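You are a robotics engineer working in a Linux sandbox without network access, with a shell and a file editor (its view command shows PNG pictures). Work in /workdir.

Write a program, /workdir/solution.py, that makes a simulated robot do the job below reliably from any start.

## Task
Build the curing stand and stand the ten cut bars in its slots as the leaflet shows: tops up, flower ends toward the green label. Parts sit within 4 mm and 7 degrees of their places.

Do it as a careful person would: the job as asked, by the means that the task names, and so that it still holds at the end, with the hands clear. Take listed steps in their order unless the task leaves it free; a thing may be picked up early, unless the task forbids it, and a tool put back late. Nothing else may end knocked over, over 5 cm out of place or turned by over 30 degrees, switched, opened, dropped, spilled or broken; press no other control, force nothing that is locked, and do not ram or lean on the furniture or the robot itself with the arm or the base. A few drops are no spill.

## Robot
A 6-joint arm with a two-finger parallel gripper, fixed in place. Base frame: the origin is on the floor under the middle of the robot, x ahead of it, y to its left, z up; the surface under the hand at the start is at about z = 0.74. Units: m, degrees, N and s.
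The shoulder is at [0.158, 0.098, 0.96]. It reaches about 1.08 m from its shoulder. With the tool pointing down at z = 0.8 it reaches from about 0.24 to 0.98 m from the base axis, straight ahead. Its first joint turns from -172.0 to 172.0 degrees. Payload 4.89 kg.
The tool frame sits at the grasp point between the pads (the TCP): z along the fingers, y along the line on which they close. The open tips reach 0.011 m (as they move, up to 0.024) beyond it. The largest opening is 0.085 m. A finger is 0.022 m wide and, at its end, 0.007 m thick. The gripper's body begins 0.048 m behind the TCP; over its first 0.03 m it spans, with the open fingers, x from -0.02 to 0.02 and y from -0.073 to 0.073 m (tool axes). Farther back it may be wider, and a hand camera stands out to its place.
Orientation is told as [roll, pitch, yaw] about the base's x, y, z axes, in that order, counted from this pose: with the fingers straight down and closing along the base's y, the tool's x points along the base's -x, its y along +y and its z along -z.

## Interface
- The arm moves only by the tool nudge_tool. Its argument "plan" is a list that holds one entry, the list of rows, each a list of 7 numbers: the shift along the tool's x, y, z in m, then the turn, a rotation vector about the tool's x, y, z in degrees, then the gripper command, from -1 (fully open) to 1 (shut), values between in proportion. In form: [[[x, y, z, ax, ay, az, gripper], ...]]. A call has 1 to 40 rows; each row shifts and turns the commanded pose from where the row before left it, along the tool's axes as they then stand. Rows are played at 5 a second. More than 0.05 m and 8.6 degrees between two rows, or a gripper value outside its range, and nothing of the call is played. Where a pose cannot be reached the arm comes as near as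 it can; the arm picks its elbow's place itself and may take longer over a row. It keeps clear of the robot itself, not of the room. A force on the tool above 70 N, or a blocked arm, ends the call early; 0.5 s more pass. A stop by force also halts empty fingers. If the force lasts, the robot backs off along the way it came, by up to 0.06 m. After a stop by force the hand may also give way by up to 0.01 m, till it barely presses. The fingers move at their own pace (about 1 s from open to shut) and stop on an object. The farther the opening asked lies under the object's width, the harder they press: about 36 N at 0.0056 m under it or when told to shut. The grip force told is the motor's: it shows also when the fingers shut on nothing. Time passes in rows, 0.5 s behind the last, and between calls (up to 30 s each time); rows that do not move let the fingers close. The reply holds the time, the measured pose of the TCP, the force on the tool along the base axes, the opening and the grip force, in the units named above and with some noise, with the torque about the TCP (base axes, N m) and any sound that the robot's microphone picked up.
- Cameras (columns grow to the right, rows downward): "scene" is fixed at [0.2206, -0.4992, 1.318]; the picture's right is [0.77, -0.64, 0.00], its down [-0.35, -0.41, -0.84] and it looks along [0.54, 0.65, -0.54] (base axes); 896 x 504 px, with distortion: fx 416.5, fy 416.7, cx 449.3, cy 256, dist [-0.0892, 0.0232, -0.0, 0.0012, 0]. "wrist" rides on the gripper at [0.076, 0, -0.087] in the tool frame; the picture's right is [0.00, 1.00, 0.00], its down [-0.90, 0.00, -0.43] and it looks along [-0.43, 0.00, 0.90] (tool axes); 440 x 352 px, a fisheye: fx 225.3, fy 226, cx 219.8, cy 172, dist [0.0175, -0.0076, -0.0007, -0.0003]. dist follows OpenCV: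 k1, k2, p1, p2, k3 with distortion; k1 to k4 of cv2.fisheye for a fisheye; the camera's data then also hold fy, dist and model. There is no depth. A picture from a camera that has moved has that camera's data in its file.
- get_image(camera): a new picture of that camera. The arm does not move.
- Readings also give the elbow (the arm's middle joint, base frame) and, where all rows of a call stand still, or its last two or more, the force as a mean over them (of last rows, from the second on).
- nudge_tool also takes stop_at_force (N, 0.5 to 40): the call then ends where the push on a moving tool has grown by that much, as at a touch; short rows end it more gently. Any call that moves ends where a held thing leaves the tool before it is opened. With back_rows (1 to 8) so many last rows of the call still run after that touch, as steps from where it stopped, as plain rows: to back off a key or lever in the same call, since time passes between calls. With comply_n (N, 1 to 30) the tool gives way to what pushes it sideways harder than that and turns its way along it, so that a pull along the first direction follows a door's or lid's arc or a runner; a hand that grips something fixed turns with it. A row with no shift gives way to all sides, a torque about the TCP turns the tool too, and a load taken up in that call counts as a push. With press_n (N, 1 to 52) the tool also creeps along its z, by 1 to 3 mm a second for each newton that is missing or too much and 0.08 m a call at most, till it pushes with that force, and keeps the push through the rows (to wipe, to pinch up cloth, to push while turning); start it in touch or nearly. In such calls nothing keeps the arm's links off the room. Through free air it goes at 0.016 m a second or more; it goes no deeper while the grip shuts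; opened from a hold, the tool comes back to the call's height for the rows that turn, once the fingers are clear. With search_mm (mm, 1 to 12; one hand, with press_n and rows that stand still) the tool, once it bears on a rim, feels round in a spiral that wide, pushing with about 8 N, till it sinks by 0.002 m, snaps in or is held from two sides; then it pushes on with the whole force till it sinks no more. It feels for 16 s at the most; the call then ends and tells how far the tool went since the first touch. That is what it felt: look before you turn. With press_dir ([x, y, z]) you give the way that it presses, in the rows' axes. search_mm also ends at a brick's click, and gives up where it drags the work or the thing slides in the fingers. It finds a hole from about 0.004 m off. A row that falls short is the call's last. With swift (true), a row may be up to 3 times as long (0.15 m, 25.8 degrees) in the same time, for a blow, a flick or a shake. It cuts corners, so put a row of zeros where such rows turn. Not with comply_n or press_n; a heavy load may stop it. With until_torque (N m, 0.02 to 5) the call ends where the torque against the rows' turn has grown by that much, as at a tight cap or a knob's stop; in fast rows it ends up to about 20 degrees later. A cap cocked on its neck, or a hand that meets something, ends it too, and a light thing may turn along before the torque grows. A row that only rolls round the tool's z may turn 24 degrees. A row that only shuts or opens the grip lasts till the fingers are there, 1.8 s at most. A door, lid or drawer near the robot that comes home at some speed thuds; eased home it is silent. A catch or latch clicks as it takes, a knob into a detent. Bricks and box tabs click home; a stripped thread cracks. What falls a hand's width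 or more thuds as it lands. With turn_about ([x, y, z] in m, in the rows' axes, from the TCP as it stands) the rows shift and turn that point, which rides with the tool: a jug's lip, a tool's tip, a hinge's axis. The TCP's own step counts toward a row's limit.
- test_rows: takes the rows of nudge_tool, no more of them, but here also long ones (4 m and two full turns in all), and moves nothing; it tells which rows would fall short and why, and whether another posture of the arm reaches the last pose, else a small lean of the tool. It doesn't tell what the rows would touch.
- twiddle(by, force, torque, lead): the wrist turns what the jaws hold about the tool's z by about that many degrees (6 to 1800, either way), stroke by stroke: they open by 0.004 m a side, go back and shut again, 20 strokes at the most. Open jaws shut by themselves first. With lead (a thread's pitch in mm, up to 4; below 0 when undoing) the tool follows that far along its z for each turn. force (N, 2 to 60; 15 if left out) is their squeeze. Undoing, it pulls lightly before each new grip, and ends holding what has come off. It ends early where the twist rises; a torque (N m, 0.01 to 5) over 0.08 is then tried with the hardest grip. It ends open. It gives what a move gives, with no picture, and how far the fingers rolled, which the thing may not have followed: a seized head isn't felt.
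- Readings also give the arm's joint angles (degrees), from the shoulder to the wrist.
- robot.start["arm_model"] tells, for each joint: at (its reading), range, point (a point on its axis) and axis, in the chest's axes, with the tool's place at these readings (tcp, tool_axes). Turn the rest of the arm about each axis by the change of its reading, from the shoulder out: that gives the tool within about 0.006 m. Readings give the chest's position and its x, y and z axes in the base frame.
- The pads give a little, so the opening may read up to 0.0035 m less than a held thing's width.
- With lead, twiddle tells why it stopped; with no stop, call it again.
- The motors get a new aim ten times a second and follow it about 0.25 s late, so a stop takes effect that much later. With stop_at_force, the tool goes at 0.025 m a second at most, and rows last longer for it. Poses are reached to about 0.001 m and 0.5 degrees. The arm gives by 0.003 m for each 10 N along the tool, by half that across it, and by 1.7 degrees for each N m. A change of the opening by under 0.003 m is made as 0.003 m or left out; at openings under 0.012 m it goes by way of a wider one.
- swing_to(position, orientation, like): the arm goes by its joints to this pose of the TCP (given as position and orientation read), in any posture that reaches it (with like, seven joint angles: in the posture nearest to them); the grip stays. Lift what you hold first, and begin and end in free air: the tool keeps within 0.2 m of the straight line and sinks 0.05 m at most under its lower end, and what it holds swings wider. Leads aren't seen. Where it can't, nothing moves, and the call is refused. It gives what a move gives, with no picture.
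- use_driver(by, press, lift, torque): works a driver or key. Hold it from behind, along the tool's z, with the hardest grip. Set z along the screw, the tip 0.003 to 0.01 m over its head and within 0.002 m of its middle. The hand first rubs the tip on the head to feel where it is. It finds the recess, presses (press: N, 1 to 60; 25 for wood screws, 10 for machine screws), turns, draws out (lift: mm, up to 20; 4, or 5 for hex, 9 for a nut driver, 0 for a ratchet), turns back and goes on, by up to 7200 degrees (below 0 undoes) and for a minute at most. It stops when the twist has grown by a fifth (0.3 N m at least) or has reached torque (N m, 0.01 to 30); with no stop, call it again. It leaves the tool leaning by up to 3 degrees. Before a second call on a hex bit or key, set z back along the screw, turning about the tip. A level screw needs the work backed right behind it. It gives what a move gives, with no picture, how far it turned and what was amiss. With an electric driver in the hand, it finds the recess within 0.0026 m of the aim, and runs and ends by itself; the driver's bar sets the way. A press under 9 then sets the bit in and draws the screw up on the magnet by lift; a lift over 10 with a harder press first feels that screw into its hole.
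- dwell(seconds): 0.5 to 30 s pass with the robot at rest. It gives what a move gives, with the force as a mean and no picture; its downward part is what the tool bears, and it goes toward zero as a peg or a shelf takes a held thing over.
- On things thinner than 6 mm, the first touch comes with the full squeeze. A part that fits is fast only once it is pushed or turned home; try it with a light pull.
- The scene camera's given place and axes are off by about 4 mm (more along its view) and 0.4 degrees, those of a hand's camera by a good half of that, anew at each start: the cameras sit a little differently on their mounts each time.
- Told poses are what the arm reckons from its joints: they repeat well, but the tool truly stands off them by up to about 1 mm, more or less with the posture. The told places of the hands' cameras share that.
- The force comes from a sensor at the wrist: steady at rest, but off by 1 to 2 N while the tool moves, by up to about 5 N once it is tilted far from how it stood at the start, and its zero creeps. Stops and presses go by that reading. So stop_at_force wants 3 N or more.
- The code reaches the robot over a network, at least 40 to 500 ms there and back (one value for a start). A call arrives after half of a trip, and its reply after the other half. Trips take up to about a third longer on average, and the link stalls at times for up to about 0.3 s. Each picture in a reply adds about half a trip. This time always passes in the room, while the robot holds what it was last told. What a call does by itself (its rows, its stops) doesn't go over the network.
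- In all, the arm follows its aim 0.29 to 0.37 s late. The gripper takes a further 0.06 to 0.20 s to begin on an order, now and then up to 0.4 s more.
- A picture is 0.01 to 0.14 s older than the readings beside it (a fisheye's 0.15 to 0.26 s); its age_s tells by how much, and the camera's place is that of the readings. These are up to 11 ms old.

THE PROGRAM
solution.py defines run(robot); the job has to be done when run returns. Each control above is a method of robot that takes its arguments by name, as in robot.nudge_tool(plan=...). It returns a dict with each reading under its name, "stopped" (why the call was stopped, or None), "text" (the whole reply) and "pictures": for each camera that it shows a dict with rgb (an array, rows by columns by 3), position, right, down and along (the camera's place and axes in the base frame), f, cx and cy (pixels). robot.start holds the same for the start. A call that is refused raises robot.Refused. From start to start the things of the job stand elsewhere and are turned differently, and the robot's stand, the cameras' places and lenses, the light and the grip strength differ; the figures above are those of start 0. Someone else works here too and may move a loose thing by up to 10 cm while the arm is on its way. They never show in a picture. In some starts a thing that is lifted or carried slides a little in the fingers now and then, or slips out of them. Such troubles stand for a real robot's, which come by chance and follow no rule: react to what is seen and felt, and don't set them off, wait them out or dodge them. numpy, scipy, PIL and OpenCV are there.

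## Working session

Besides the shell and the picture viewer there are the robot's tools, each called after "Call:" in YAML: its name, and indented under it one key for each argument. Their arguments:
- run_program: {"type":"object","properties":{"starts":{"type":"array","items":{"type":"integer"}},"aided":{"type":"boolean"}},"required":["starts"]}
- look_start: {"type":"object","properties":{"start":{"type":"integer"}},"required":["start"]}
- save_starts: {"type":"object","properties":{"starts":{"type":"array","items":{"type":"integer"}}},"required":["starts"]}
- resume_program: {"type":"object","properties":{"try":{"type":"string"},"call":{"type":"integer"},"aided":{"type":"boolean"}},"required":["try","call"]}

Start 0 reads:
t: 0.0
position: [0.5217, -0.2717, 1.0773]
orientation: [0.0, 0.0, 0.0]
contact_force: [0.0, 0.0, 0.0]
moment: [0.0, 0.0, 0.0]
grip_width: 0.0852
finger_force: 0.1
joint angles: [-45.0, 4.4, 0.0, 95.1, 99.5, 90.0, -45.0]
elbow: [0.088, -0.0179, 1.3839]
chest position: [-0.0, -0.0, 0.96]
chest axes: [[1.0, 0.0, 0.0], [0.0, 1.0, 0.0], [0.0, 0.0, 1.0]]
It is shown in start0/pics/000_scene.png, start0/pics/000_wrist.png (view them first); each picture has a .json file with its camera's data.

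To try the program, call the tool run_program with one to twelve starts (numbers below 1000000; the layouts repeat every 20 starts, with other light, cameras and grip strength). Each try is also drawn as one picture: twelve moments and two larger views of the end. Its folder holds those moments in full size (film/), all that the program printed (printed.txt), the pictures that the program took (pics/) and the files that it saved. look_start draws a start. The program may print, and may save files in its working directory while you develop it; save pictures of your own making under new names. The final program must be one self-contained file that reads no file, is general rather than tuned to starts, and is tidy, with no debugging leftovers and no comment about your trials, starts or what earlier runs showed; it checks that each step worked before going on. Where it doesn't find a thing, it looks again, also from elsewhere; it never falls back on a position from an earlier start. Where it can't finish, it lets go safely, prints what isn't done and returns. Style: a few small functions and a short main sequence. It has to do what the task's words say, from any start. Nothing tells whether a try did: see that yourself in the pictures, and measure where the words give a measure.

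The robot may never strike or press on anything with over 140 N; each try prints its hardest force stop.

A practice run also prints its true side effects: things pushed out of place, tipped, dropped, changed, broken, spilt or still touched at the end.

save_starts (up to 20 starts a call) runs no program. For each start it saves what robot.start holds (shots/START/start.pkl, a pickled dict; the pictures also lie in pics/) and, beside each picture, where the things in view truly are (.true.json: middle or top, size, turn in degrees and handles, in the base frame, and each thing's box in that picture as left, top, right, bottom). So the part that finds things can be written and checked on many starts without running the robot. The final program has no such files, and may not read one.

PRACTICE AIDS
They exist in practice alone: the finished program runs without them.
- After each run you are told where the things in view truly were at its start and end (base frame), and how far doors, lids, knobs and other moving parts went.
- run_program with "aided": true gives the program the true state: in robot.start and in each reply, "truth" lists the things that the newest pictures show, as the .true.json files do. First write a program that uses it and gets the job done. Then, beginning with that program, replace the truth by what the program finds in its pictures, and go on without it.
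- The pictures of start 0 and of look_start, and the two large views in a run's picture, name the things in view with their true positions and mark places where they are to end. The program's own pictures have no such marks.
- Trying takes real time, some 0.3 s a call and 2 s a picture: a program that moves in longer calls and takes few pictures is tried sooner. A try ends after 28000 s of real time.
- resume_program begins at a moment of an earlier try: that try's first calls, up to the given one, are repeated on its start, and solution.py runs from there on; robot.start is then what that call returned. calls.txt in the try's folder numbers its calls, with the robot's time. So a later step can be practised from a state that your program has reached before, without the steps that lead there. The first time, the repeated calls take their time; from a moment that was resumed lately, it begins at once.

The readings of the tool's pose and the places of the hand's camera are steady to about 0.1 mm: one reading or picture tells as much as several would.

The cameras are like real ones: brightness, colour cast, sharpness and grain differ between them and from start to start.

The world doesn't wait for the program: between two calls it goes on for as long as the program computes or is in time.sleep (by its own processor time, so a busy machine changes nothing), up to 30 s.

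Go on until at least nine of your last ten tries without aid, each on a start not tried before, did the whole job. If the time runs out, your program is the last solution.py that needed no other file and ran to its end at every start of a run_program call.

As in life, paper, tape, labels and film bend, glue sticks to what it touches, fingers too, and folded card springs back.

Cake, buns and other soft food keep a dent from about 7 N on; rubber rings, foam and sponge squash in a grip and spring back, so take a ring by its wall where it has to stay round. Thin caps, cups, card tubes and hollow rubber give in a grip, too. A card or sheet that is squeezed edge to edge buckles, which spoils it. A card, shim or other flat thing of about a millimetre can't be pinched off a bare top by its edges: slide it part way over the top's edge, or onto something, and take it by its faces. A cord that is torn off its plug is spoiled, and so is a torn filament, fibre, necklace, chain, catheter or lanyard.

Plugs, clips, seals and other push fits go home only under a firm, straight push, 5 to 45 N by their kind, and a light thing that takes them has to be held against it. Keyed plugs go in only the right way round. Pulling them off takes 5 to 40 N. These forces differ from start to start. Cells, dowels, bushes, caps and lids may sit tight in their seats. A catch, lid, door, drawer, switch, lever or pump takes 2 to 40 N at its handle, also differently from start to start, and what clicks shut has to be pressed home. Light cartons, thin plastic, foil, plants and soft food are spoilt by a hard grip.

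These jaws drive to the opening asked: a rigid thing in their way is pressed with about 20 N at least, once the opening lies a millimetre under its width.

```bash
cd /workdir; ls -laR . | head -50; cat start0/pics/*.json; nproc; python3 -c "import cv2, scipy, numpy; print(cv2.__version__, scipy.__version__, numpy.__version__)"
```

```text
.:
total 16
drwxr-xr-x  4 agent agent 4096 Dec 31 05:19 .
drwxr-xr-x 22 root  root  4096 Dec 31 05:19 ..
drwxr-xr-x  2 agent agent 4096 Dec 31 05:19 pics
drwxr-xr-x  3 agent agent 4096 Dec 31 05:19 start0

./pics:
total 8
drwxr-xr-x 2 agent agent 4096 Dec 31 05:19 .
drwxr-xr-x 4 agent agent 4096 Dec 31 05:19 ..

./start0:
total 12
drwxr-xr-x 3 agent agent 4096 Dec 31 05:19 .
drwxr-xr-x 4 agent agent 4096 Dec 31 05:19 ..
drwxr-xr-x 2 agent agent 4096 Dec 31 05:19 pics

./start0/pics:
total 828
drwxr-xr-x 2 agent agent   4096 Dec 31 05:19 .
drwxr-xr-x 3 agent agent   4096 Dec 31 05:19 ..
-rw-r--r-- 1 agent agent    274 Jan  1  1970 000_scene.json
-rw-r--r-- 1 agent agent 574456 Jan  1  1970 000_scene.png
-rw-r--r-- 1 agent agent    268 Jan  1  1970 000_wrist.json
-rw-r--r-- 1 agent agent 252999 Jan  1  1970 000_wrist.png
{"position": [0.2206, -0.4992, 1.318], "right": [0.7657, -0.6432, 0.0], "down": [-0.3464, -0.4124, -0.8426], "along": [0.5419, 0.6452, -0.5386], "f": 416.5, "cx": 449.3, "cy": 256.0, "fy": 416.7, "dist": [-0.0892, 0.0232, -0.0, 0.0012, 0], "model": "radial", "age_s": 0.034}{"position": [0.4452, -0.2714, 1.1643], "right": [-0.0011, 1.0, -0.0004], "down": [0.9028, 0.0011, 0.43], "along": [0.43, 0.0, -0.9028], "f": 225.3, "cx": 219.8, "cy": 172.0, "fy": 226.0, "dist": [0.0175, -0.0076, -0.0007, -0.0003], "model": "fisheye", "age_s": 0.162}2
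4.12.0 1.16.1 2.3.5
```

View /workdir/start0/pics/000_scene.png

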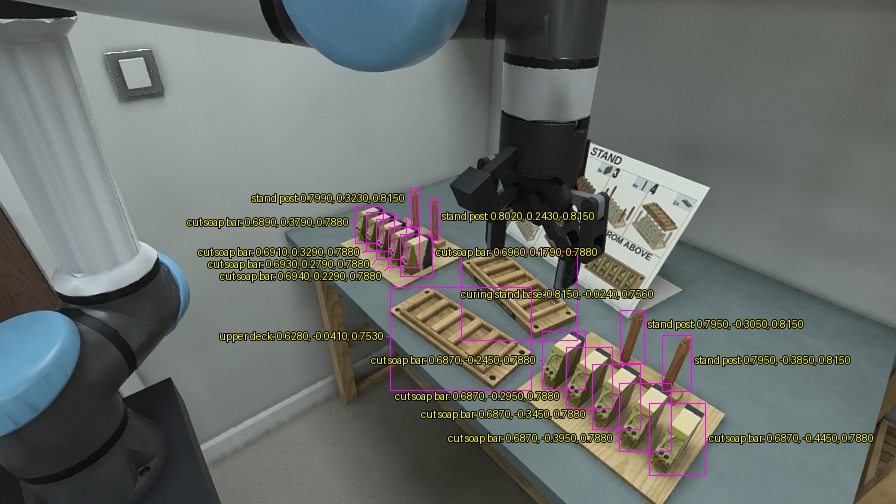

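View /workdir/start0/pics/000_wrist.png

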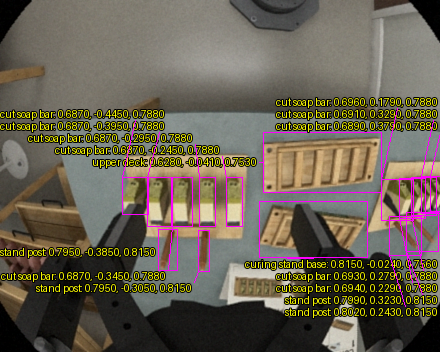

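Call:
save_starts:
  starts: [0,1,2,3,4,5,6,7,8,9,10,11,12,13,14,15,16,17,18,19]

```text
shots/0: start.pkl, pics/000_scene.true.json, pics/000_wrist.true.json
shots/1: start.pkl, pics/000_scene.true.json, pics/000_wrist.true.json
shots/2: start.pkl, pics/000_scene.true.json, pics/000_wrist.true.json
shots/3: start.pkl, pics/000_scene.true.json, pics/000_wrist.true.json
shots/4: start.pkl, pics/000_scene.true.json, pics/000_wrist.true.json
shots/5: start.pkl, pics/000_scene.true.json, pics/000_wrist.true.json
shots/6: start.pkl, pics/000_scene.true.json, pics/000_wrist.true.json
shots/7: start.pkl, pics/000_scene.true.json, pics/000_wrist.true.json
shots/8: start.pkl, pics/000_scene.true.json, pics/000_wrist.true.json
shots/9: start.pkl, pics/000_scene.true.json, pics/000_wrist.true.json
shots/10: start.pkl, pics/000_scene.true.json, pics/000_wrist.true.json
shots/11: start.pkl, pics/000_scene.true.json, pics/000_wrist.true.json
shots/12: start.pkl, pics/000_scene.true.json, pics/000_wrist.true.json
shots/13: start.pkl, pics/000_scene.true.json, pics/000_wrist.true.json
shots/14: start.pkl, pics/000_scene.true.json, pics/000_wrist.true.json
shots/15: start.pkl, pics/000_scene.true.json, pics/000_wrist.true.json
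shots/16: start.pkl, pics/000_scene.true.json, pics/000_wrist.true.json
shots/17: start.pkl, pics/000_scene.true.json, pics/000_wrist.true.json
shots/18: start.pkl, pics/000_scene.true.json, pics/000_wrist.true.json
shots/19: start.pkl, pics/000_scene.true.json, pics/000_wrist.true.json
```

```bash
cd /workdir; ls shots/0 shots/0/pics; python3 -c "
import json,pickle
for t in json.load(open('shots/0/pics/000_scene.true.json')): print(t)
s=pickle.load(open('shots/0/start.pkl','rb'))
for k,v in s.items():
    if k!='pictures': print(k,v)
for c,p in s['pictures'].items(): print(c,{k:(v if k!='rgb' else v.shape) for k,v in p.items()})
"; cat shots/0/pics/000_scene.true.json
```

```text
shots/0:
pics
start.pkl

shots/0/pics:
000_scene.json
000_scene.png
000_scene.true.json
000_wrist.json
000_wrist.png
000_wrist.true.json
time_s
things
stopped None
text t: 0.0
position: [0.5217, -0.2717, 1.0773]
orientation: [0.0, 0.0, 0.0]
contact_force: [0.0, 0.0, 0.0]
moment: [0.0, 0.0, 0.0]
grip_width: 0.0852
finger_force: 0.1
joint angles: [-45.0, 4.4, 0.0, 95.1, 99.5, 90.0, -45.0]
elbow: [0.088, -0.0179, 1.3839]
chest position: [-0.0, -0.0, 0.96]
chest axes: [[1.0, 0.0, 0.0], [0.0, 1.0, 0.0], [0.0, 0.0, 1.0]]
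t 0.0
position [0.5217, -0.2717, 1.0773]
orientation [0.0, 0.0, 0.0]
contact_force [0.0, 0.0, 0.0]
moment [0.0, 0.0, 0.0]
grip_width 0.0852
finger_force 0.1
joint angles [-45.0, 4.4, 0.0, 95.1, 99.5, 90.0, -45.0]
elbow [0.088, -0.0179, 1.3839]
chest position [-0.0, -0.0, 0.96]
chest axes [[1.0, 0.0, 0.0], [0.0, 1.0, 0.0], [0.0, 0.0, 1.0]]
arm_model {'at': [-44.97, 4.35, 0.0, 95.14, 99.49, 90.0, -44.96], 'range': [[-170.0, 170.0], [-95.0, 112.0], [0.0, 0.0], [2.0, 164.0], [-66.0, 273.0], [-170.0, 170.0], [-175.0, 175.0]], 'point': [[0.06, 0.0, 0.0], [0.1575, 0.0976, 0.0], [0.1575, 0.0976, 0.0], [0.0878, -0.0178, 0.4238], [0.3613, -0.2911, 0.3592], [0.4511, -0.2012, 0.3592], [0.5218, -0.2719, 0.2592]], 'axis': [[0.0, 0.0, 1.0], [0.7067, 0.7075, 0.0], [0.0, 0.0, 0.0], [0.7067, 0.7075, 0.0], [-0.7067, -0.7075, 0.0], [-0.7075, 0.7067, -0.0001], [0.0001, 0.0, -1.0]], 'slides': [False, False, False, False, False, False, False], 'tcp': [0.5218, -0.2719, 0.1171], 'tool_axes': [[-1.0, 0.0001, -0.0001], [0.0001, 1.0, 0.0], [0.0001, 0.0, -1.0]]}
scene {'position': array([ 0.2206, -0.4992,  1.318 ]), 'right': array([ 0.7657, -0.6432,  0.    ]), 'down': array([-0.3464, -0.4124, -0.8426]), 'along': array([ 0.5419,  0.6452, -0.5386]), 'f': 416.5, 'cx': 449.3, 'cy': 256.0, 'fy': 416.7, 'dist': array([-0.0892,  0.0232, -0.    ,  0.0012,  0.    ]), 'model': 'radial', 'age_s': 0.034, 'rgb': (504, 896, 3)}
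wrist {'position': array([ 0.4452, -0.2714,  1.1643]), 'right': array([-1.1e-03,  1.0e+00, -4.0e-04]), 'down': array([0.9028, 0.0011, 0.43  ]), 'along': array([ 0.43  ,  0.    , -0.9028]), 'f': 225.3, 'cx': 219.8, 'cy': 172.0, 'fy': 226.0, 'dist': array([ 0.0175, -0.0076, -0.0007, -0.0003]), 'model': 'fisheye', 'age_s': 0.162, 'rgb': (352, 440, 3)}
{"time_s": 0.0, "things": [{"name": "curing stand base", "centre": [0.815, -0.024, 0.756], "size": [0.28, 0.11, 0.032], "yaw": -101.0, "tilt": 0, "foot_top_z": [0.74, 0.772], "box": [461, 251, 577, 340]}, {"name": "upper deck", "centre": [0.628, -0.041, 0.753], "size": [0.28, 0.11, 0.026], "yaw": -85.0, "tilt": 0, "foot_top_z": [0.74, 0.766], "box": [390, 287, 531, 390]}, {"name": "cut soap bar", "centre": [0.689, 0.379, 0.788], "size": [0.025, 0.078, 0.076], "yaw": -88.0, "tilt": 90, "foot_top_z": [0.749, 0.827], "box": [355, 206, 383, 243]}, {"name": "cut soap bar", "centre": [0.691, 0.329, 0.788], "size": [0.025, 0.078, 0.076], "yaw": -88.0, "tilt": 90, "foot_top_z": [0.749, 0.827], "box": [366, 212, 394, 251]}, {"name": "cut soap bar", "centre": [0.693, 0.279, 0.788], "size": [0.025, 0.078, 0.076], "yaw": -88.0, "tilt": 90, "foot_top_z": [0.749, 0.827], "box": [376, 219, 406, 259]}, {"name": "cut soap bar", "centre": [0.694, 0.229, 0.788], "size": [0.025, 0.078, 0.076], "yaw": -88.0, "tilt": 90, "foot_top_z": [0.749, 0.827], "box": [388, 227, 419, 267]}, {"name": "cut soap bar", "centre": [0.696, 0.179, 0.788], "size": [0.025, 0.078, 0.076], "yaw": -88.0, "tilt": 90, "foot_top_z": [0.749, 0.827], "box": [400, 234, 432, 276]}, {"name": "stand post", "centre": [0.799, 0.323, 0.815], "size": [0.016, 0.016, 0.128], "yaw": -88.0, "tilt": 0, "foot_top_z": [0.751, 0.879], "box": [411, 188, 419, 229]}, {"name": "stand post", "centre":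 [0.802, 0.243, 0.815], "size": [0.016, 0.016, 0.128], "yaw": -88.0, "tilt": 0, "foot_top_z": [0.751, 0.879], "box": [431, 198, 438, 240]}, {"name": "cut soap bar", "centre": [0.687, -0.245, 0.788], "size": [0.025, 0.078, 0.076], "yaw": -90.0, "tilt": 90, "foot_top_z": [0.749, 0.827], "box": [542, 331, 585, 389]}, {"name": "cut soap bar", "centre": [0.687, -0.295, 0.788], "size": [0.025, 0.078, 0.076], "yaw": -90.0, "tilt": 90, "foot_top_z": [0.749, 0.827], "box": [566, 347, 612, 408]}, {"name": "cut soap bar", "centre": [0.687, -0.345, 0.788], "size": [0.025, 0.078, 0.076], "yaw": -90.0, "tilt": 90, "foot_top_z": [0.749, 0.827], "box": [592, 364, 640, 429]}, {"name": "cut soap bar", "centre": [0.687, -0.395, 0.788], "size": [0.025, 0.078, 0.076], "yaw": -90.0, "tilt": 90, "foot_top_z": [0.749, 0.827], "box": [619, 383, 671, 451]}, {"name": "cut soap bar", "centre": [0.687, -0.445, 0.788], "size": [0.025, 0.078, 0.076], "yaw": -90.0, "tilt": 90, "foot_top_z": [0.749, 0.827], "box": [649, 403, 705, 475]}, {"name": "stand post", "centre": [0.795, -0.305, 0.815], "size": [0.016, 0.016, 0.128], "yaw": -90.0, "tilt": 0, "foot_top_z": [0.751, 0.879], "box": [620, 310, 644, 363]}, {"name": "stand post", "centre": [0.795, -0.385, 0.815], "size": [0.016, 0.016, 0.128], "yaw": -90.0, "tilt": 0, "foot_top_z": [0.751, 0.879], "box": [662, 335, 691, 391]}]}
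```

```bash
cd /workdir; mkdir -p v; python3 -c "
import json,pickle,cv2,numpy as np
for i in range(20):
    T=json.load(open(f'shots/{i}/pics/000_scene.true.json'))['things']
    s=pickle.load(open(f'shots/{i}/start.pkl','rb'))
    print(i,s['position'],s['orientation'],s['joint angles'],s['chest position'],s['pictures']['scene']['position'],s['pictures']['scene']['rgb'].shape,s['pictures']['wrist']['rgb'].shape,s['pictures']['wrist']['f'])
    for t in T:
        print('   ',t['name'],t['centre'],t['size'],t['yaw'],t['tilt'],t['foot_top_z'], {k:v for k,v in t.items() if k not in ('name','centre','size','yaw','tilt','foot_top_z','box')} or '') if i<4 or 'soap' not in t['name'] and 'post' not in t['name'] else 0
ims=[pickle.load(open(f'shots/{i}/start.pkl','rb'))['pictures']['scene']['rgb'] for i in range(20)]
im=ims[0]
cv2.imwrite('v/s0.png',cv2.resize(im[130:504,320:760,::-1],None,fx=3.5,fy=3.5,interpolation=cv2.INTER_CUBIC))
m=np.vstack([np.hstack([cv2.resize(ims[r*4+c],None,fx=.55,fy=.55,interpolation=cv2.INTER_AREA) for c in range(4)]) for r in range(5)])
cv2.imwrite('v/all.png',m[...,::-1])
"
```

```text
0 [0.5217, -0.2717, 1.0773] [0.0, 0.0, 0.0] [-45.0, 4.4, 0.0, 95.1, 99.5, 90.0, -45.0] [-0.0, -0.0, 0.96] [ 0.2206 -0.4992  1.318 ] (504, 896, 3) (352, 440, 3) 225.3
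    curing stand base [0.815, -0.024, 0.756] [0.28, 0.11, 0.032] -101.0 0 [0.74, 0.772] 
    upper deck [0.628, -0.041, 0.753] [0.28, 0.11, 0.026] -85.0 0 [0.74, 0.766] 
    cut soap bar [0.689, 0.379, 0.788] [0.025, 0.078, 0.076] -88.0 90 [0.749, 0.827] 
    cut soap bar [0.691, 0.329, 0.788] [0.025, 0.078, 0.076] -88.0 90 [0.749, 0.827] 
    cut soap bar [0.693, 0.279, 0.788] [0.025, 0.078, 0.076] -88.0 90 [0.749, 0.827] 
    cut soap bar [0.694, 0.229, 0.788] [0.025, 0.078, 0.076] -88.0 90 [0.749, 0.827] 
    cut soap bar [0.696, 0.179, 0.788] [0.025, 0.078, 0.076] -88.0 90 [0.749, 0.827] 
    stand post [0.799, 0.323, 0.815] [0.016, 0.016, 0.128] -88.0 0 [0.751, 0.879] 
    stand post [0.802, 0.243, 0.815] [0.016, 0.016, 0.128] -88.0 0 [0.751, 0.879] 
    cut soap bar [0.687, -0.245, 0.788] [0.025, 0.078, 0.076] -90.0 90 [0.749, 0.827] 
    cut soap bar [0.687, -0.295, 0.788] [0.025, 0.078, 0.076] -90.0 90 [0.749, 0.827] 
    cut soap bar [0.687, -0.345, 0.788] [0.025, 0.078, 0.076] -90.0 90 [0.749, 0.827] 
    cut soap bar [0.687, -0.395, 0.788] [0.025, 0.078, 0.076] -90.0 90 [0.749, 0.827] 
    cut soap bar [0.687, -0.445, 0.788] [0.025, 0.078, 0.076] -90.0 90 [0.749, 0.827] 
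    stand post [0.795, -0.305, 0.815] [0.016, 0.016, 0.128] -90.0 0 [0.751, 0.879] 
    stand post [0.795, -0.385, 0.815] [0.016, 0.016, 0.128] -90.0 0 [0.751, 0.879] 
1 [0.5603, -0.0016, 1.0505] [0.0, 0.0, 0.0] [-15.7, 0.2, 0.0, 103.5, 103.6, 90.0, -15.7] [0.0001, 0.0001, 0.9598] [ 0.2209 -0.5     1.4779] (504, 896, 3) (352, 440, 3) 225.3
    curing stand base [0.684, -0.043, 0.756] [0.28, 0.11, 0.032] -91.0 0 [0.74, 0.772] 
    upper deck [0.536, -0.037, 0.753] [0.28, 0.11, 0.026] -91.0 0 [0.74, 0.766] 
    cut soap bar [0.591, 0.375, 0.788] [0.025, 0.078, 0.076] -97.0 90 [0.749, 0.827] 
    cut soap bar [0.585, 0.326, 0.788] [0.025, 0.078, 0.076] -97.0 90 [0.749, 0.827] 
    cut soap bar [0.579, 0.276, 0.788] [0.025, 0.078, 0.076] -97.0 90 [0.749, 0.827] 
    cut soap bar [0.573, 0.226, 0.788] [0.025, 0.078, 0.076] -97.0 90 [0.749, 0.827] 
    cut soap bar [0.567, 0.177, 0.788] [0.025, 0.078, 0.076] -97.0 90 [0.749, 0.827] 
    stand post [0.692, 0.303, 0.815] [0.016, 0.016, 0.128] -97.0 0 [0.751, 0.879] 
    stand post [0.682, 0.223, 0.815] [0.016, 0.016, 0.128] -97.0 0 [0.751, 0.879] 
    cut soap bar [0.604, -0.242, 0.788] [0.025, 0.078, 0.076] -96.0 90 [0.749, 0.827] 
    cut soap bar [0.598, -0.291, 0.788] [0.025, 0.078, 0.076] -96.0 90 [0.749, 0.827] 
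    cut soap bar [0.593, -0.341, 0.788] [0.025, 0.078, 0.076] -96.0 90 [0.749, 0.827] 
    cut soap bar [0.587, -0.391, 0.788] [0.025, 0.078, 0.076] -96.0 90 [0.749, 0.827] 
    cut soap bar [0.581, -0.44, 0.788] [0.025, 0.078, 0.076] -96.0 90 [0.749, 0.827] 
    stand post [0.705, -0.313, 0.815] [0.016, 0.016, 0.128] -96.0 0 [0.751, 0.879] 
    stand post [0.696, -0.393, 0.815] [0.016, 0.016, 0.128] -96.0 0 [0.751, 0.879] 
2 [0.5232, 0.2003, 1.0436] [-0.1, 0.0, -0.1] [8.0, 1.0, 0.0, 103.7, 104.7, 90.1, 8.1] [0.0001, -0.0001, 0.96] [ 0.4001 -0.4993  1.4777] (504, 896, 3) (352, 440, 3) 225.3
    curing stand base [0.669, 0.067, 0.756] [0.28, 0.11, 0.032] -91.0 0 [0.74, 0.772] 
    upper deck [0.519, 0.058, 0.753] [0.28, 0.11, 0.026] -85.0 0 [0.74, 0.766] 
    cut soap bar [0.616, 0.474, 0.788] [0.025, 0.078, 0.076] -89.0 90 [0.749, 0.827] 
    cut soap bar [0.616, 0.424, 0.788] [0.025, 0.078, 0.076] -89.0 90 [0.749, 0.827] 
    cut soap bar [0.617, 0.374, 0.788] [0.025, 0.078, 0.076] -89.0 90 [0.749, 0.827] 
    cut soap bar [0.617, 0.324, 0.788] [0.025, 0.078, 0.076] -89.0 90 [0.749, 0.827] 
    cut soap bar [0.618, 0.274, 0.788] [0.025, 0.078, 0.076] -89.0 90 [0.749, 0.827] 
    stand post [0.725, 0.415, 0.815] [0.016, 0.016, 0.128] -89.0 0 [0.751, 0.879] 
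    stand post [0.725, 0.335, 0.815] [0.016, 0.016, 0.128] -89.0 0 [0.751, 0.879] 
    cut soap bar [0.589, -0.139, 0.788] [0.025, 0.078, 0.076] -90.0 90 [0.749, 0.827] 
    cut soap bar [0.589, -0.189, 0.788] [0.025, 0.078, 0.076] -90.0 90 [0.749, 0.827] 
    cut soap bar [0.59, -0.239, 0.788] [0.025, 0.078, 0.076] -90.0 90 [0.749, 0.827] 
    cut soap bar [0.59, -0.289, 0.788] [0.025, 0.078, 0.076] -90.0 90 [0.749, 0.827] 
    cut soap bar [0.59, -0.339, 0.788] [0.025, 0.078, 0.076] -90.0 90 [0.749, 0.827] 
    stand post [0.698, -0.199, 0.815] [0.016, 0.016, 0.128] -90.0 0 [0.751, 0.879] 
    stand post [0.698, -0.279, 0.815] [0.016, 0.016, 0.128] -90.0 0 [0.751, 0.879] 
3 [0.4145, 0.2186, 1.039] [0.0, 0.0, 0.0] [12.9, -11.7, 0.0, 115.7, 104.1, 90.0, 12.9] [0.0001, -0.0001, 0.9599] [ 0.4002 -0.4992  1.3178] (504, 896, 3) (352, 440, 3) 225.3
    curing stand base [0.653, 0.023, 0.756] [0.28, 0.11, 0.032] -96.0 0 [0.74, 0.772] 
    upper deck [0.485, 0.009, 0.753] [0.28, 0.11, 0.026] -89.0 0 [0.74, 0.766] 
    cut soap bar [0.529, 0.421, 0.788] [0.025, 0.078, 0.076] -85.0 90 [0.749, 0.827] 
    cut soap bar [0.533, 0.372, 0.788] [0.025, 0.078, 0.076] -85.0 90 [0.749, 0.827] 
    cut soap bar [0.537, 0.322, 0.788] [0.025, 0.078, 0.076] -85.0 90 [0.749, 0.827] 
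    cut soap bar [0.542, 0.272, 0.788] [0.025, 0.078, 0.076] -85.0 90 [0.749, 0.827] 
    cut soap bar [0.546, 0.222, 0.788] [0.025, 0.078, 0.076] -85.0 90 [0.749, 0.827] 
    stand post [0.642, 0.371, 0.815] [0.016, 0.016, 0.128] -85.0 0 [0.751, 0.879] 
    stand post [0.649, 0.291, 0.815] [0.016, 0.016, 0.128] -85.0 0 [0.751, 0.879] 
    cut soap bar [0.556, -0.191, 0.788] [0.025, 0.078, 0.076] -99.0 90 [0.749, 0.827] 
    cut soap bar [0.548, -0.241, 0.788] [0.025, 0.078, 0.076] -99.0 90 [0.749, 0.827] 
    cut soap bar [0.541, -0.29, 0.788] [0.025, 0.078, 0.076] -99.0 90 [0.749, 0.827] 
    cut soap bar [0.533, -0.34, 0.788] [0.025, 0.078, 0.076] -99.0 90 [0.749, 0.827] 
    cut soap bar [0.525, -0.389, 0.788] [0.025, 0.078, 0.076] -99.0 90 [0.749, 0.827] 
    stand post [0.654, -0.268, 0.815] [0.016, 0.016, 0.128] -99.0 0 [0.751, 0.879] 
    stand post [0.641, -0.347, 0.815] [0.016, 0.016, 0.128] -99.0 0 [0.751, 0.879] 
4 [0.5385, -0.2426, 1.0682] [-0.1, 0.0, 0.0] [-41.3, 4.6, 0.0, 96.2, 100.8, 90.0, -41.3] [-0.0001, 0.0002, 0.9601] [0.4009 0.4998 1.3178] (504, 896, 3) (352, 440, 3) 225.3
    curing stand base [0.79, 0.112, 0.756] [0.28, 0.11, 0.032] -94.0 0 [0.74, 0.772] 
    upper deck [0.628, 0.109, 0.753] [0.28, 0.11, 0.026] -90.0 0 [0.74, 0.766] 
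5 [0.3438, -0.2784, 1.0837] [0.0, 0.0, -0.1] [-64.1, -15.7, 0.0, 112.1, 96.3, 90.0, -64.1] [0.0002, -0.0001, 0.96] [ 0.3998 -0.4997  1.4774] (504, 896, 3) (352, 440, 3) 225.3
    curing stand base [0.633, 0.048, 0.756] [0.28, 0.11, 0.032] -94.0 0 [0.74, 0.772] 
    upper deck [0.489, 0.054, 0.753] [0.28, 0.11, 0.026] -90.0 0 [0.74, 0.766] 
6 [0.5342, -0.2641, 1.085] [0.1, 0.0, 0.0] [-43.4, 5.1, 0.0, 93.1, 98.2, 90.0, -43.4] [-0.0, -0.0, 0.96] [0.4006 0.4995 1.4776] (504, 896, 3) (352, 440, 3) 225.3
    curing stand base [0.662, 0.123, 0.756] [0.28, 0.11, 0.032] -84.0 0 [0.74, 0.772] 
    upper deck [0.506, 0.119, 0.753] [0.28, 0.11, 0.026] -89.0 0 [0.74, 0.766] 
7 [0.551, -0.2124, 1.0746] [0.0, 0.0, 0.0] [-37.9, 4.3, 0.0, 95.6, 99.9, 90.0, -37.8] [0.0001, -0.0, 0.9602] [ 0.4001 -0.4992  1.3177] (504, 896, 3) (352, 440, 3) 225.3
    curing stand base [0.678, -0.045, 0.756] [0.28, 0.11, 0.032] -91.0 0 [0.74, 0.772] 
    upper deck [0.524, -0.039, 0.753] [0.28, 0.11, 0.026] -90.0 0 [0.74, 0.766] 
8 [0.5125, 0.2276, 0.995] [0.0, 0.0, 0.0] [11.4, 3.4, 0.0, 108.7, 112.1, 90.0, 11.4] [0.0, 0.0, 0.9599] [ 0.2207 -0.6492  1.3178] (504, 896, 3) (352, 440, 3) 225.3
    curing stand base [0.632, 0.026, 0.756] [0.28, 0.11, 0.032] -90.0 0 [0.74, 0.772] 
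    upper deck [0.478, 0.025, 0.753] [0.28, 0.11, 0.026] -90.0 0 [0.74, 0.766] 
9 [0.5779, 0.1227, 1.0402] [0.0, 0.1, -0.2] [-1.2, 4.9, 0.0, 100.0, 104.9, 90.0, -1.1] [-0.0001, -0.0001, 0.96] [0.2199 0.4993 1.4776] (504, 896, 3) (352, 440, 3) 225.3
    curing stand base [0.757, -0.001, 0.756] [0.28, 0.11, 0.032] -94.0 0 [0.74, 0.772] 
    upper deck [0.583, 0.02, 0.753] [0.28, 0.11, 0.026] -84.0 0 [0.74, 0.766] 
10 [0.5149, -0.1605, 1.0478] [0.0, 0.0, 0.0] [-35.6, -2.3, 0.0, 106.3, 104.1, 90.0, -35.5] [-0.0001, 0.0001, 0.9602] [ 0.2208 -0.6495  1.3179] (504, 896, 3) (352, 440, 3) 225.3
    curing stand base [0.636, -0.027, 0.756] [0.28, 0.11, 0.032] -91.0 0 [0.74, 0.772] 
    upper deck [0.499, -0.024, 0.753] [0.28, 0.11, 0.026] -89.0 0 [0.74, 0.766] 
11 [0.4001, 0.2285, 0.9926] [-0.1, -0.2, 0.0] [14.9, -10.6, 0.0, 122.1, 111.7, 90.1, 14.9] [0.0, -0.0, 0.9602] [ 0.4007 -0.4994  1.3178] (504, 896, 3) (352, 440, 3) 225.3
    curing stand base [0.83, -0.077, 0.756] [0.28, 0.11, 0.032] -93.0 0 [0.74, 0.772] 
    upper deck [0.671, -0.08, 0.753] [0.28, 0.11, 0.026] -82.0 0 [0.74, 0.766] 
12 [0.3649, 0.2947, 1.057] [0.0, 0.0, 0.0] [25.6, -11.1, 0.0, 112.5, 101.4, 90.0, 25.6] [0.0001, -0.0001, 0.9601] [0.4003 0.4994 1.3176] (504, 896, 3) (352, 440, 3) 225.3
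    curing stand base [0.704, 0.058, 0.756] [0.28, 0.11, 0.032] -86.0 0 [0.74, 0.772] 
    upper deck [0.528, 0.07, 0.753] [0.28, 0.11, 0.026] -92.0 0 [0.74, 0.766] 
13 [0.5622, -0.3, 1.083] [0.0, 0.0, 0.0] [-44.1, 11.0, 0.0, 86.7, 97.7, 90.0, -44.1] [0.0, -0.0003, 0.9599] [0.3998 0.4993 1.4776] (504, 896, 3) (352, 440, 3) 225.3
    curing stand base [0.705, 0.015, 0.756] [0.28, 0.11, 0.032] -90.0 0 [0.74, 0.772] 
    upper deck [0.542, 0.016, 0.753] [0.28, 0.11, 0.026] -86.0 0 [0.74, 0.766] 
14 [0.5729, 0.2699, 1.0214] [0.0, 0.0, -0.1] [14.4, 12.0, 0.0, 94.7, 106.7, 90.0, 14.6] [-0.0, 0.0, 0.96] [ 0.2208 -0.4997  1.4778] (504, 896, 3) (352, 440, 3) 225.3
    curing stand base [0.652, -0.104, 0.756] [0.28, 0.11, 0.032] -90.0 0 [0.74, 0.772] 
    upper deck [0.501, -0.096, 0.753] [0.28, 0.11, 0.026] -83.0 0 [0.74, 0.766] 
15 [0.4357, 0.2562, 1.0707] [0.0, 0.0, 0.0] [17.1, -6.9, 0.0, 107.1, 100.2, 90.0, 17.2] [0.0001, -0.0, 0.9601] [ 0.3998 -0.4994  1.4776] (504, 896, 3) (352, 440, 3) 225.3
    curing stand base [0.746, -0.034, 0.756] [0.28, 0.11, 0.032] -95.0 0 [0.74, 0.772] 
    upper deck [0.582, -0.044, 0.753] [0.28, 0.11, 0.026] -99.0 0 [0.74, 0.766] 
16 [0.4941, -0.29, 1.0795] [0.0, 0.0, 0.0] [-48.6, 2.4, 0.0, 96.9, 99.3, 90.0, -48.6] [0.0002, 0.0, 0.9601] [0.3999 0.4992 1.4777] (504, 896, 3) (352, 440, 3) 225.3
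    curing stand base [0.788, 0.045, 0.756] [0.28, 0.11, 0.032] -92.0 0 [0.74, 0.772] 
    upper deck [0.65, 0.057, 0.753] [0.28, 0.11, 0.026] -88.0 0 [0.74, 0.766] 
17 [0.431, 0.3603, 1.0123] [0.0, 0.0, 0.0] [29.2, 4.0, 0.0, 105.3, 109.3, 90.0, 29.2] [-0.0001, -0.0, 0.96] [ 0.4001 -0.6491  1.4777] (504, 896, 3) (352, 440, 3) 225.3
    curing stand base [0.672, 0.022, 0.756] [0.28, 0.11, 0.032] -89.0 0 [0.74, 0.772] 
    upper deck [0.529, 0.035, 0.753] [0.28, 0.11, 0.026] -89.0 0 [0.74, 0.766] 
18 [0.4606, -0.0245, 1.004] [0.0, 0.0, 0.0] [-23.0, -12.5, 0.0, 121.7, 109.2, 90.0, -23.0] [-0.0, -0.0001, 0.9601] [ 0.4003 -0.4992  1.3177] (504, 896, 3) (352, 440, 3) 225.3
    curing stand base [0.755, -0.085, 0.756] [0.28, 0.11, 0.032] -90.0 0 [0.74, 0.772] 
    upper deck [0.59, -0.085, 0.753] [0.28, 0.11, 0.026] -90.0 0 [0.74, 0.766] 
19 [0.5604, -0.0089, 1.0834] [-0.1, -0.1, 0.0] [-16.5, -0.7, 0.0, 99.5, 98.8, 90.1, -16.5] [0.0, 0.0, 0.96] [ 0.4003 -0.649   1.3179] (504, 896, 3) (352, 440, 3) 225.3
    curing stand base [0.723, -0.054, 0.756] [0.28, 0.11, 0.032] -90.0 0 [0.74, 0.772] 
    upper deck [0.567, -0.026, 0.753] [0.28, 0.11, 0.026] -95.0 0 [0.74, 0.766] 
```

View /workdir/v/s0.png

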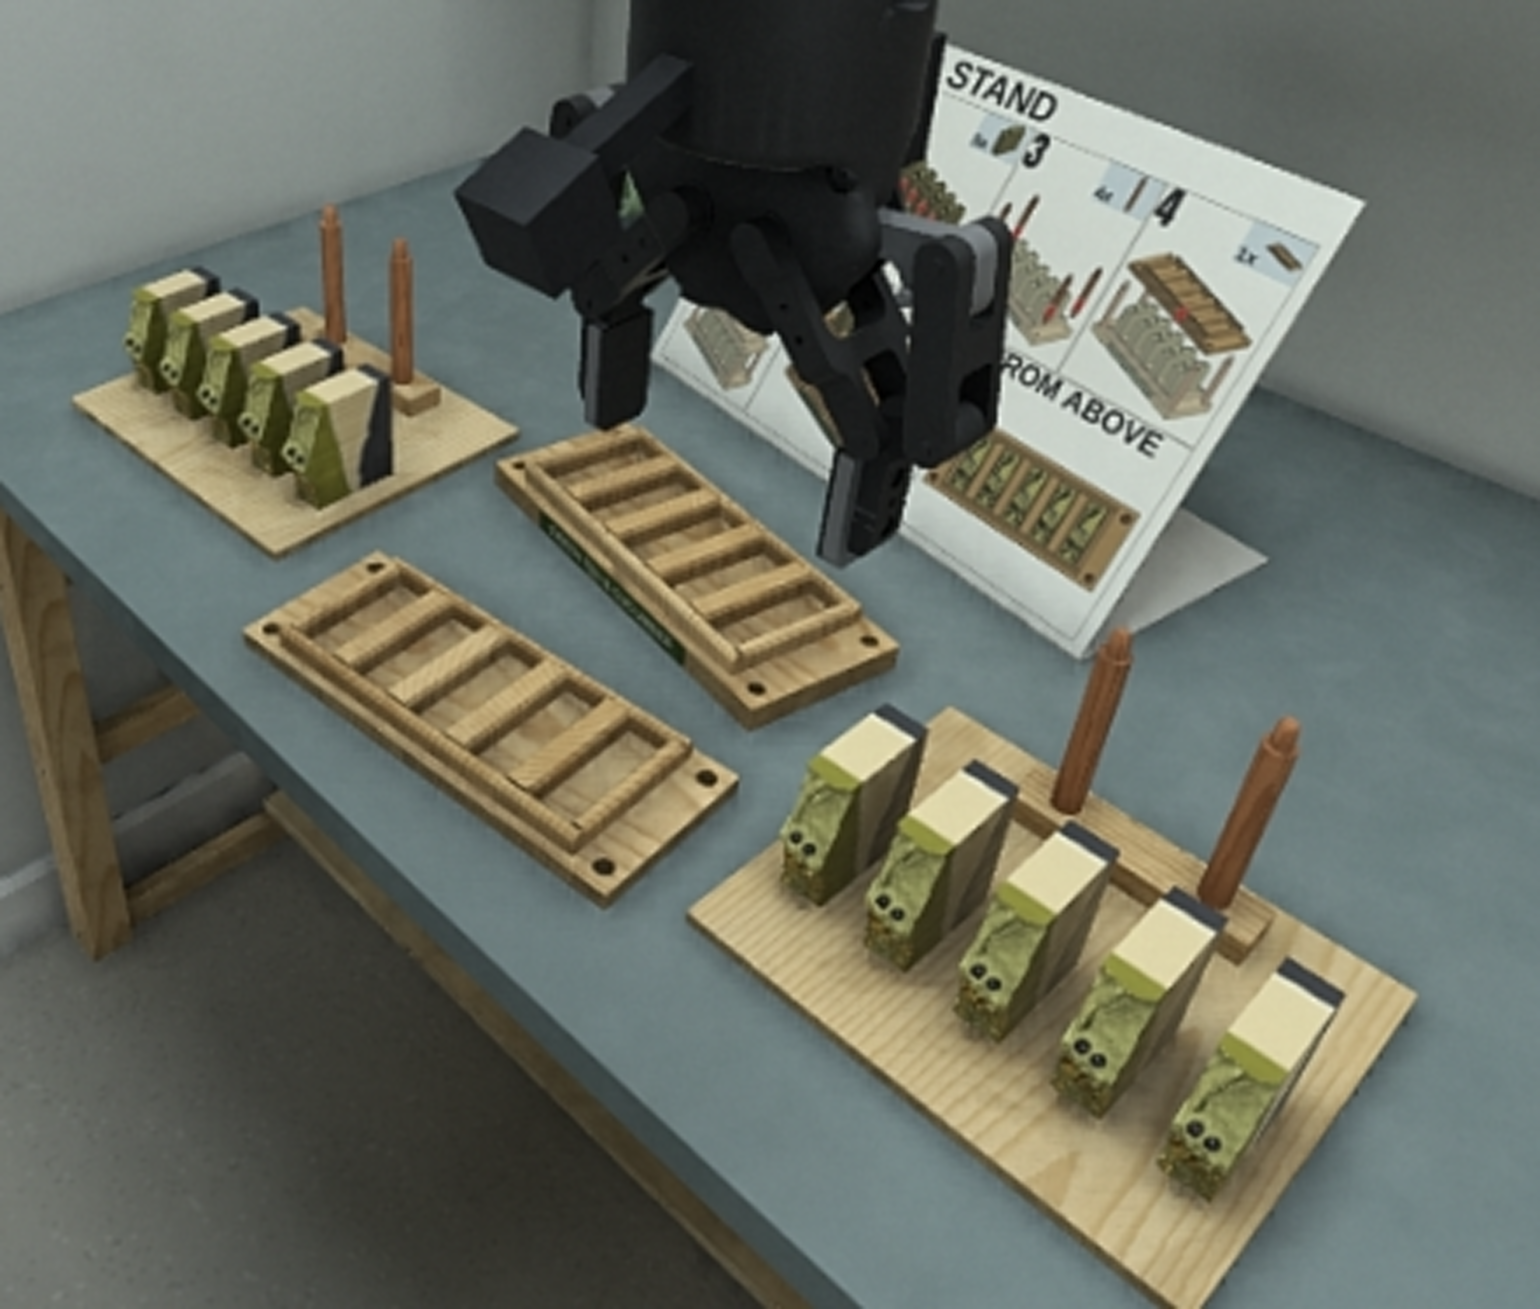

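View /workdir/v/all.png

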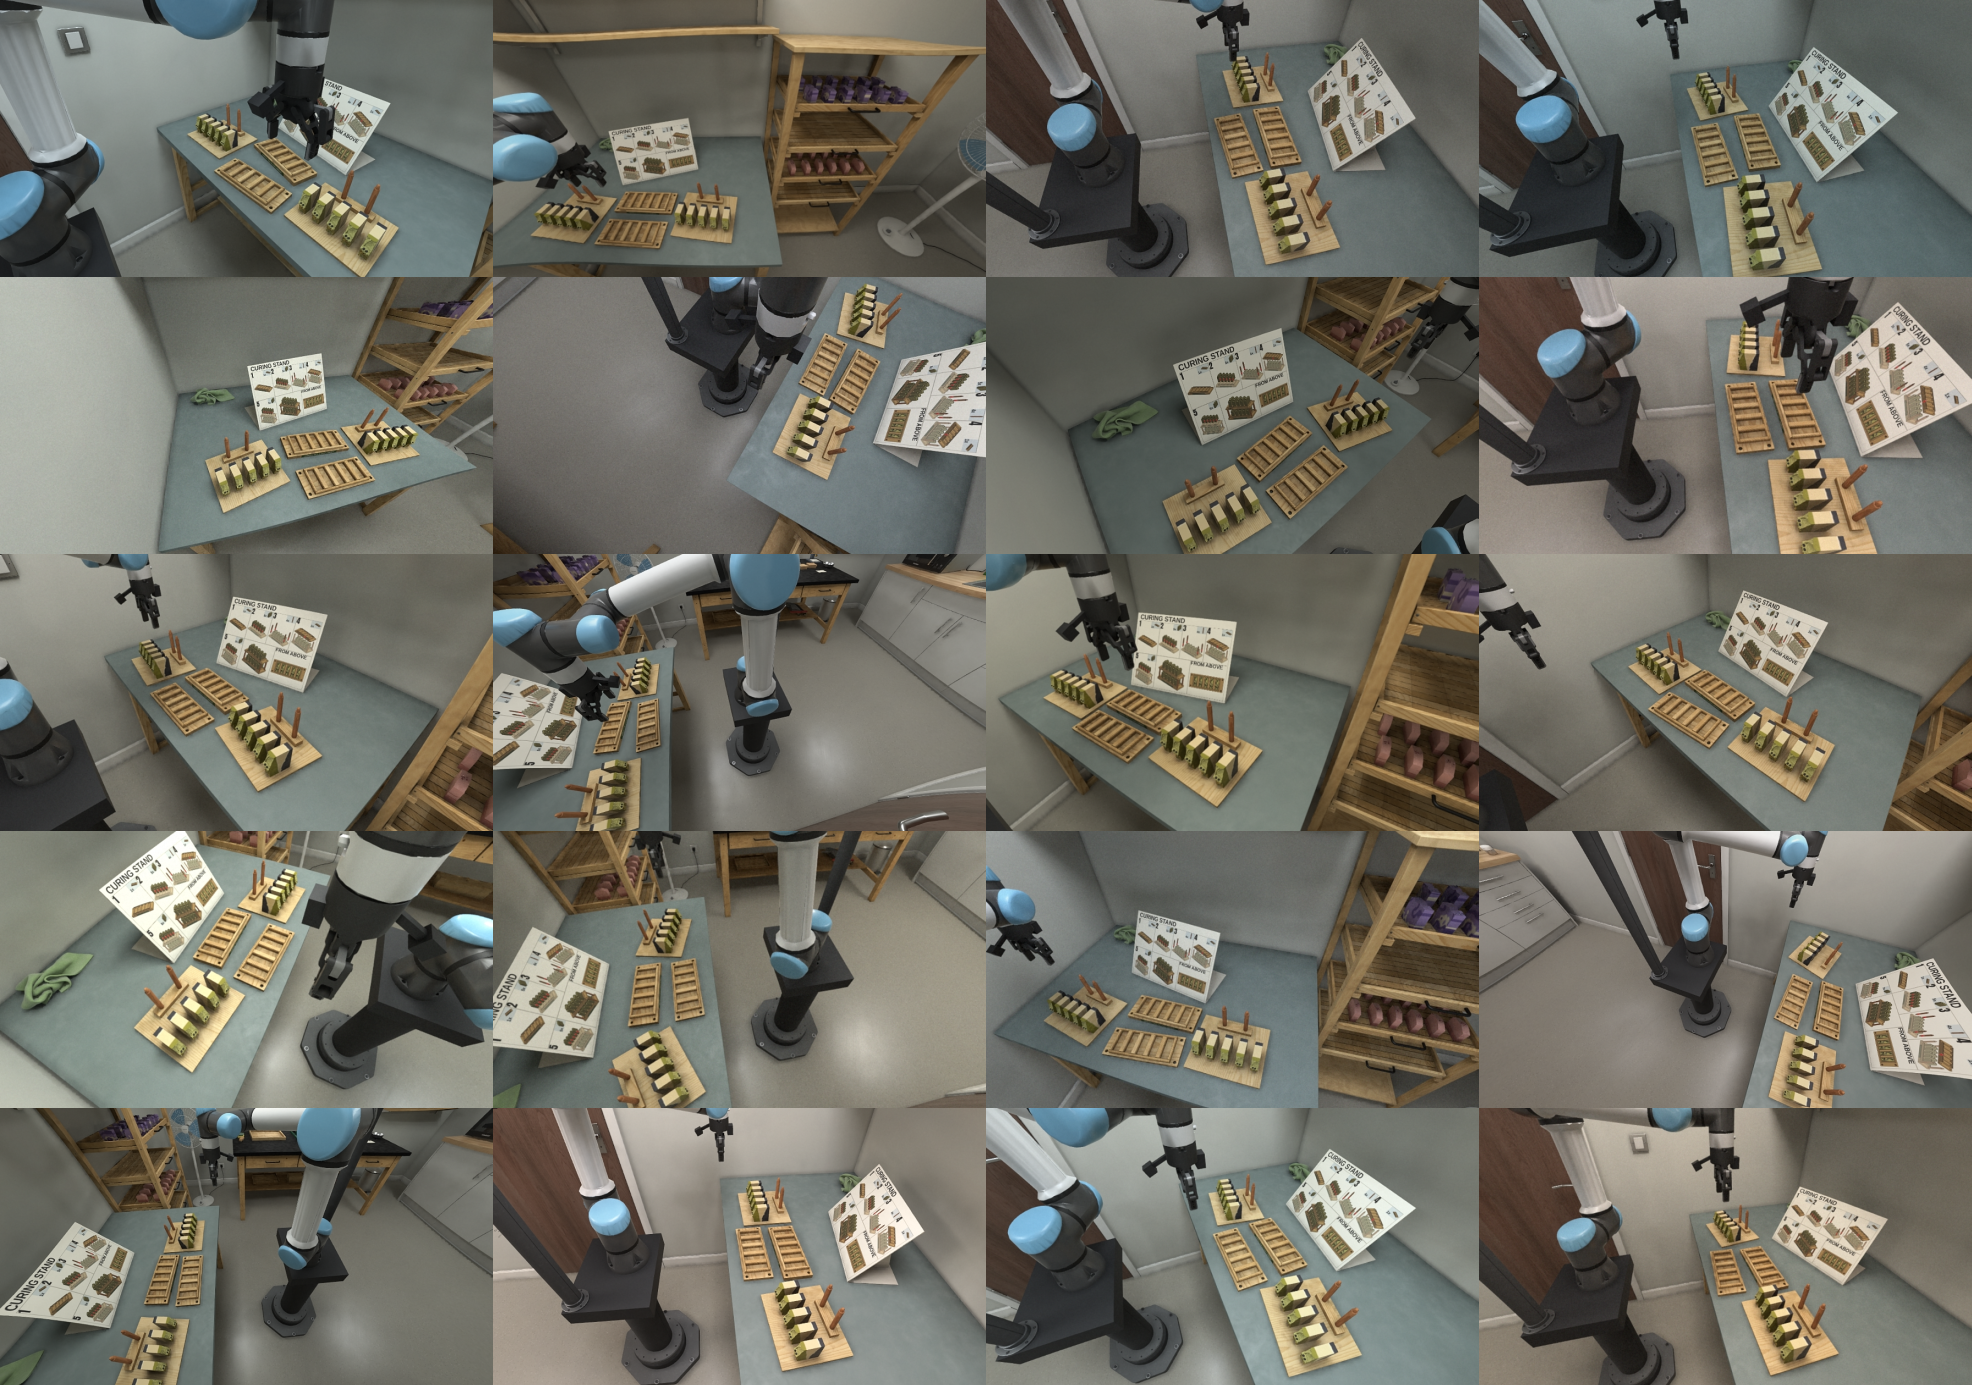

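```bash
cd /workdir; python3 -c "
import json,pickle,cv2,numpy as np
ims=[pickle.load(open(f'shots/{i}/start.pkl','rb'))['pictures']['scene']['rgb'] for i in range(20)]
cv2.imwrite('v/l7.png',cv2.resize(ims[7][30:504,420:896,::-1],None,fx=3,fy=3,interpolation=cv2.INTER_CUBIC))
cv2.imwrite('v/l10.png',cv2.resize(ims[10][90:460,90:520,::-1],None,fx=4,fy=4,interpolation=cv2.INTER_CUBIC))
cv2.imwrite('v/l12.png',cv2.resize(ims[12][0:460,170:580,::-1],None,fx=3.3,fy=3.3,interpolation=cv2.INTER_CUBIC))
ims=[pickle.load(open(f'shots/{i}/start.pkl','rb'))['pictures']['wrist']['rgb'] for i in range(20)]
m=np.vstack([np.hstack([ims[r*4+c] for c in range(4)]) for r in range(5)])
cv2.imwrite('v/allw.png',m[...,::-1])
"
```

```text
(no output)
```

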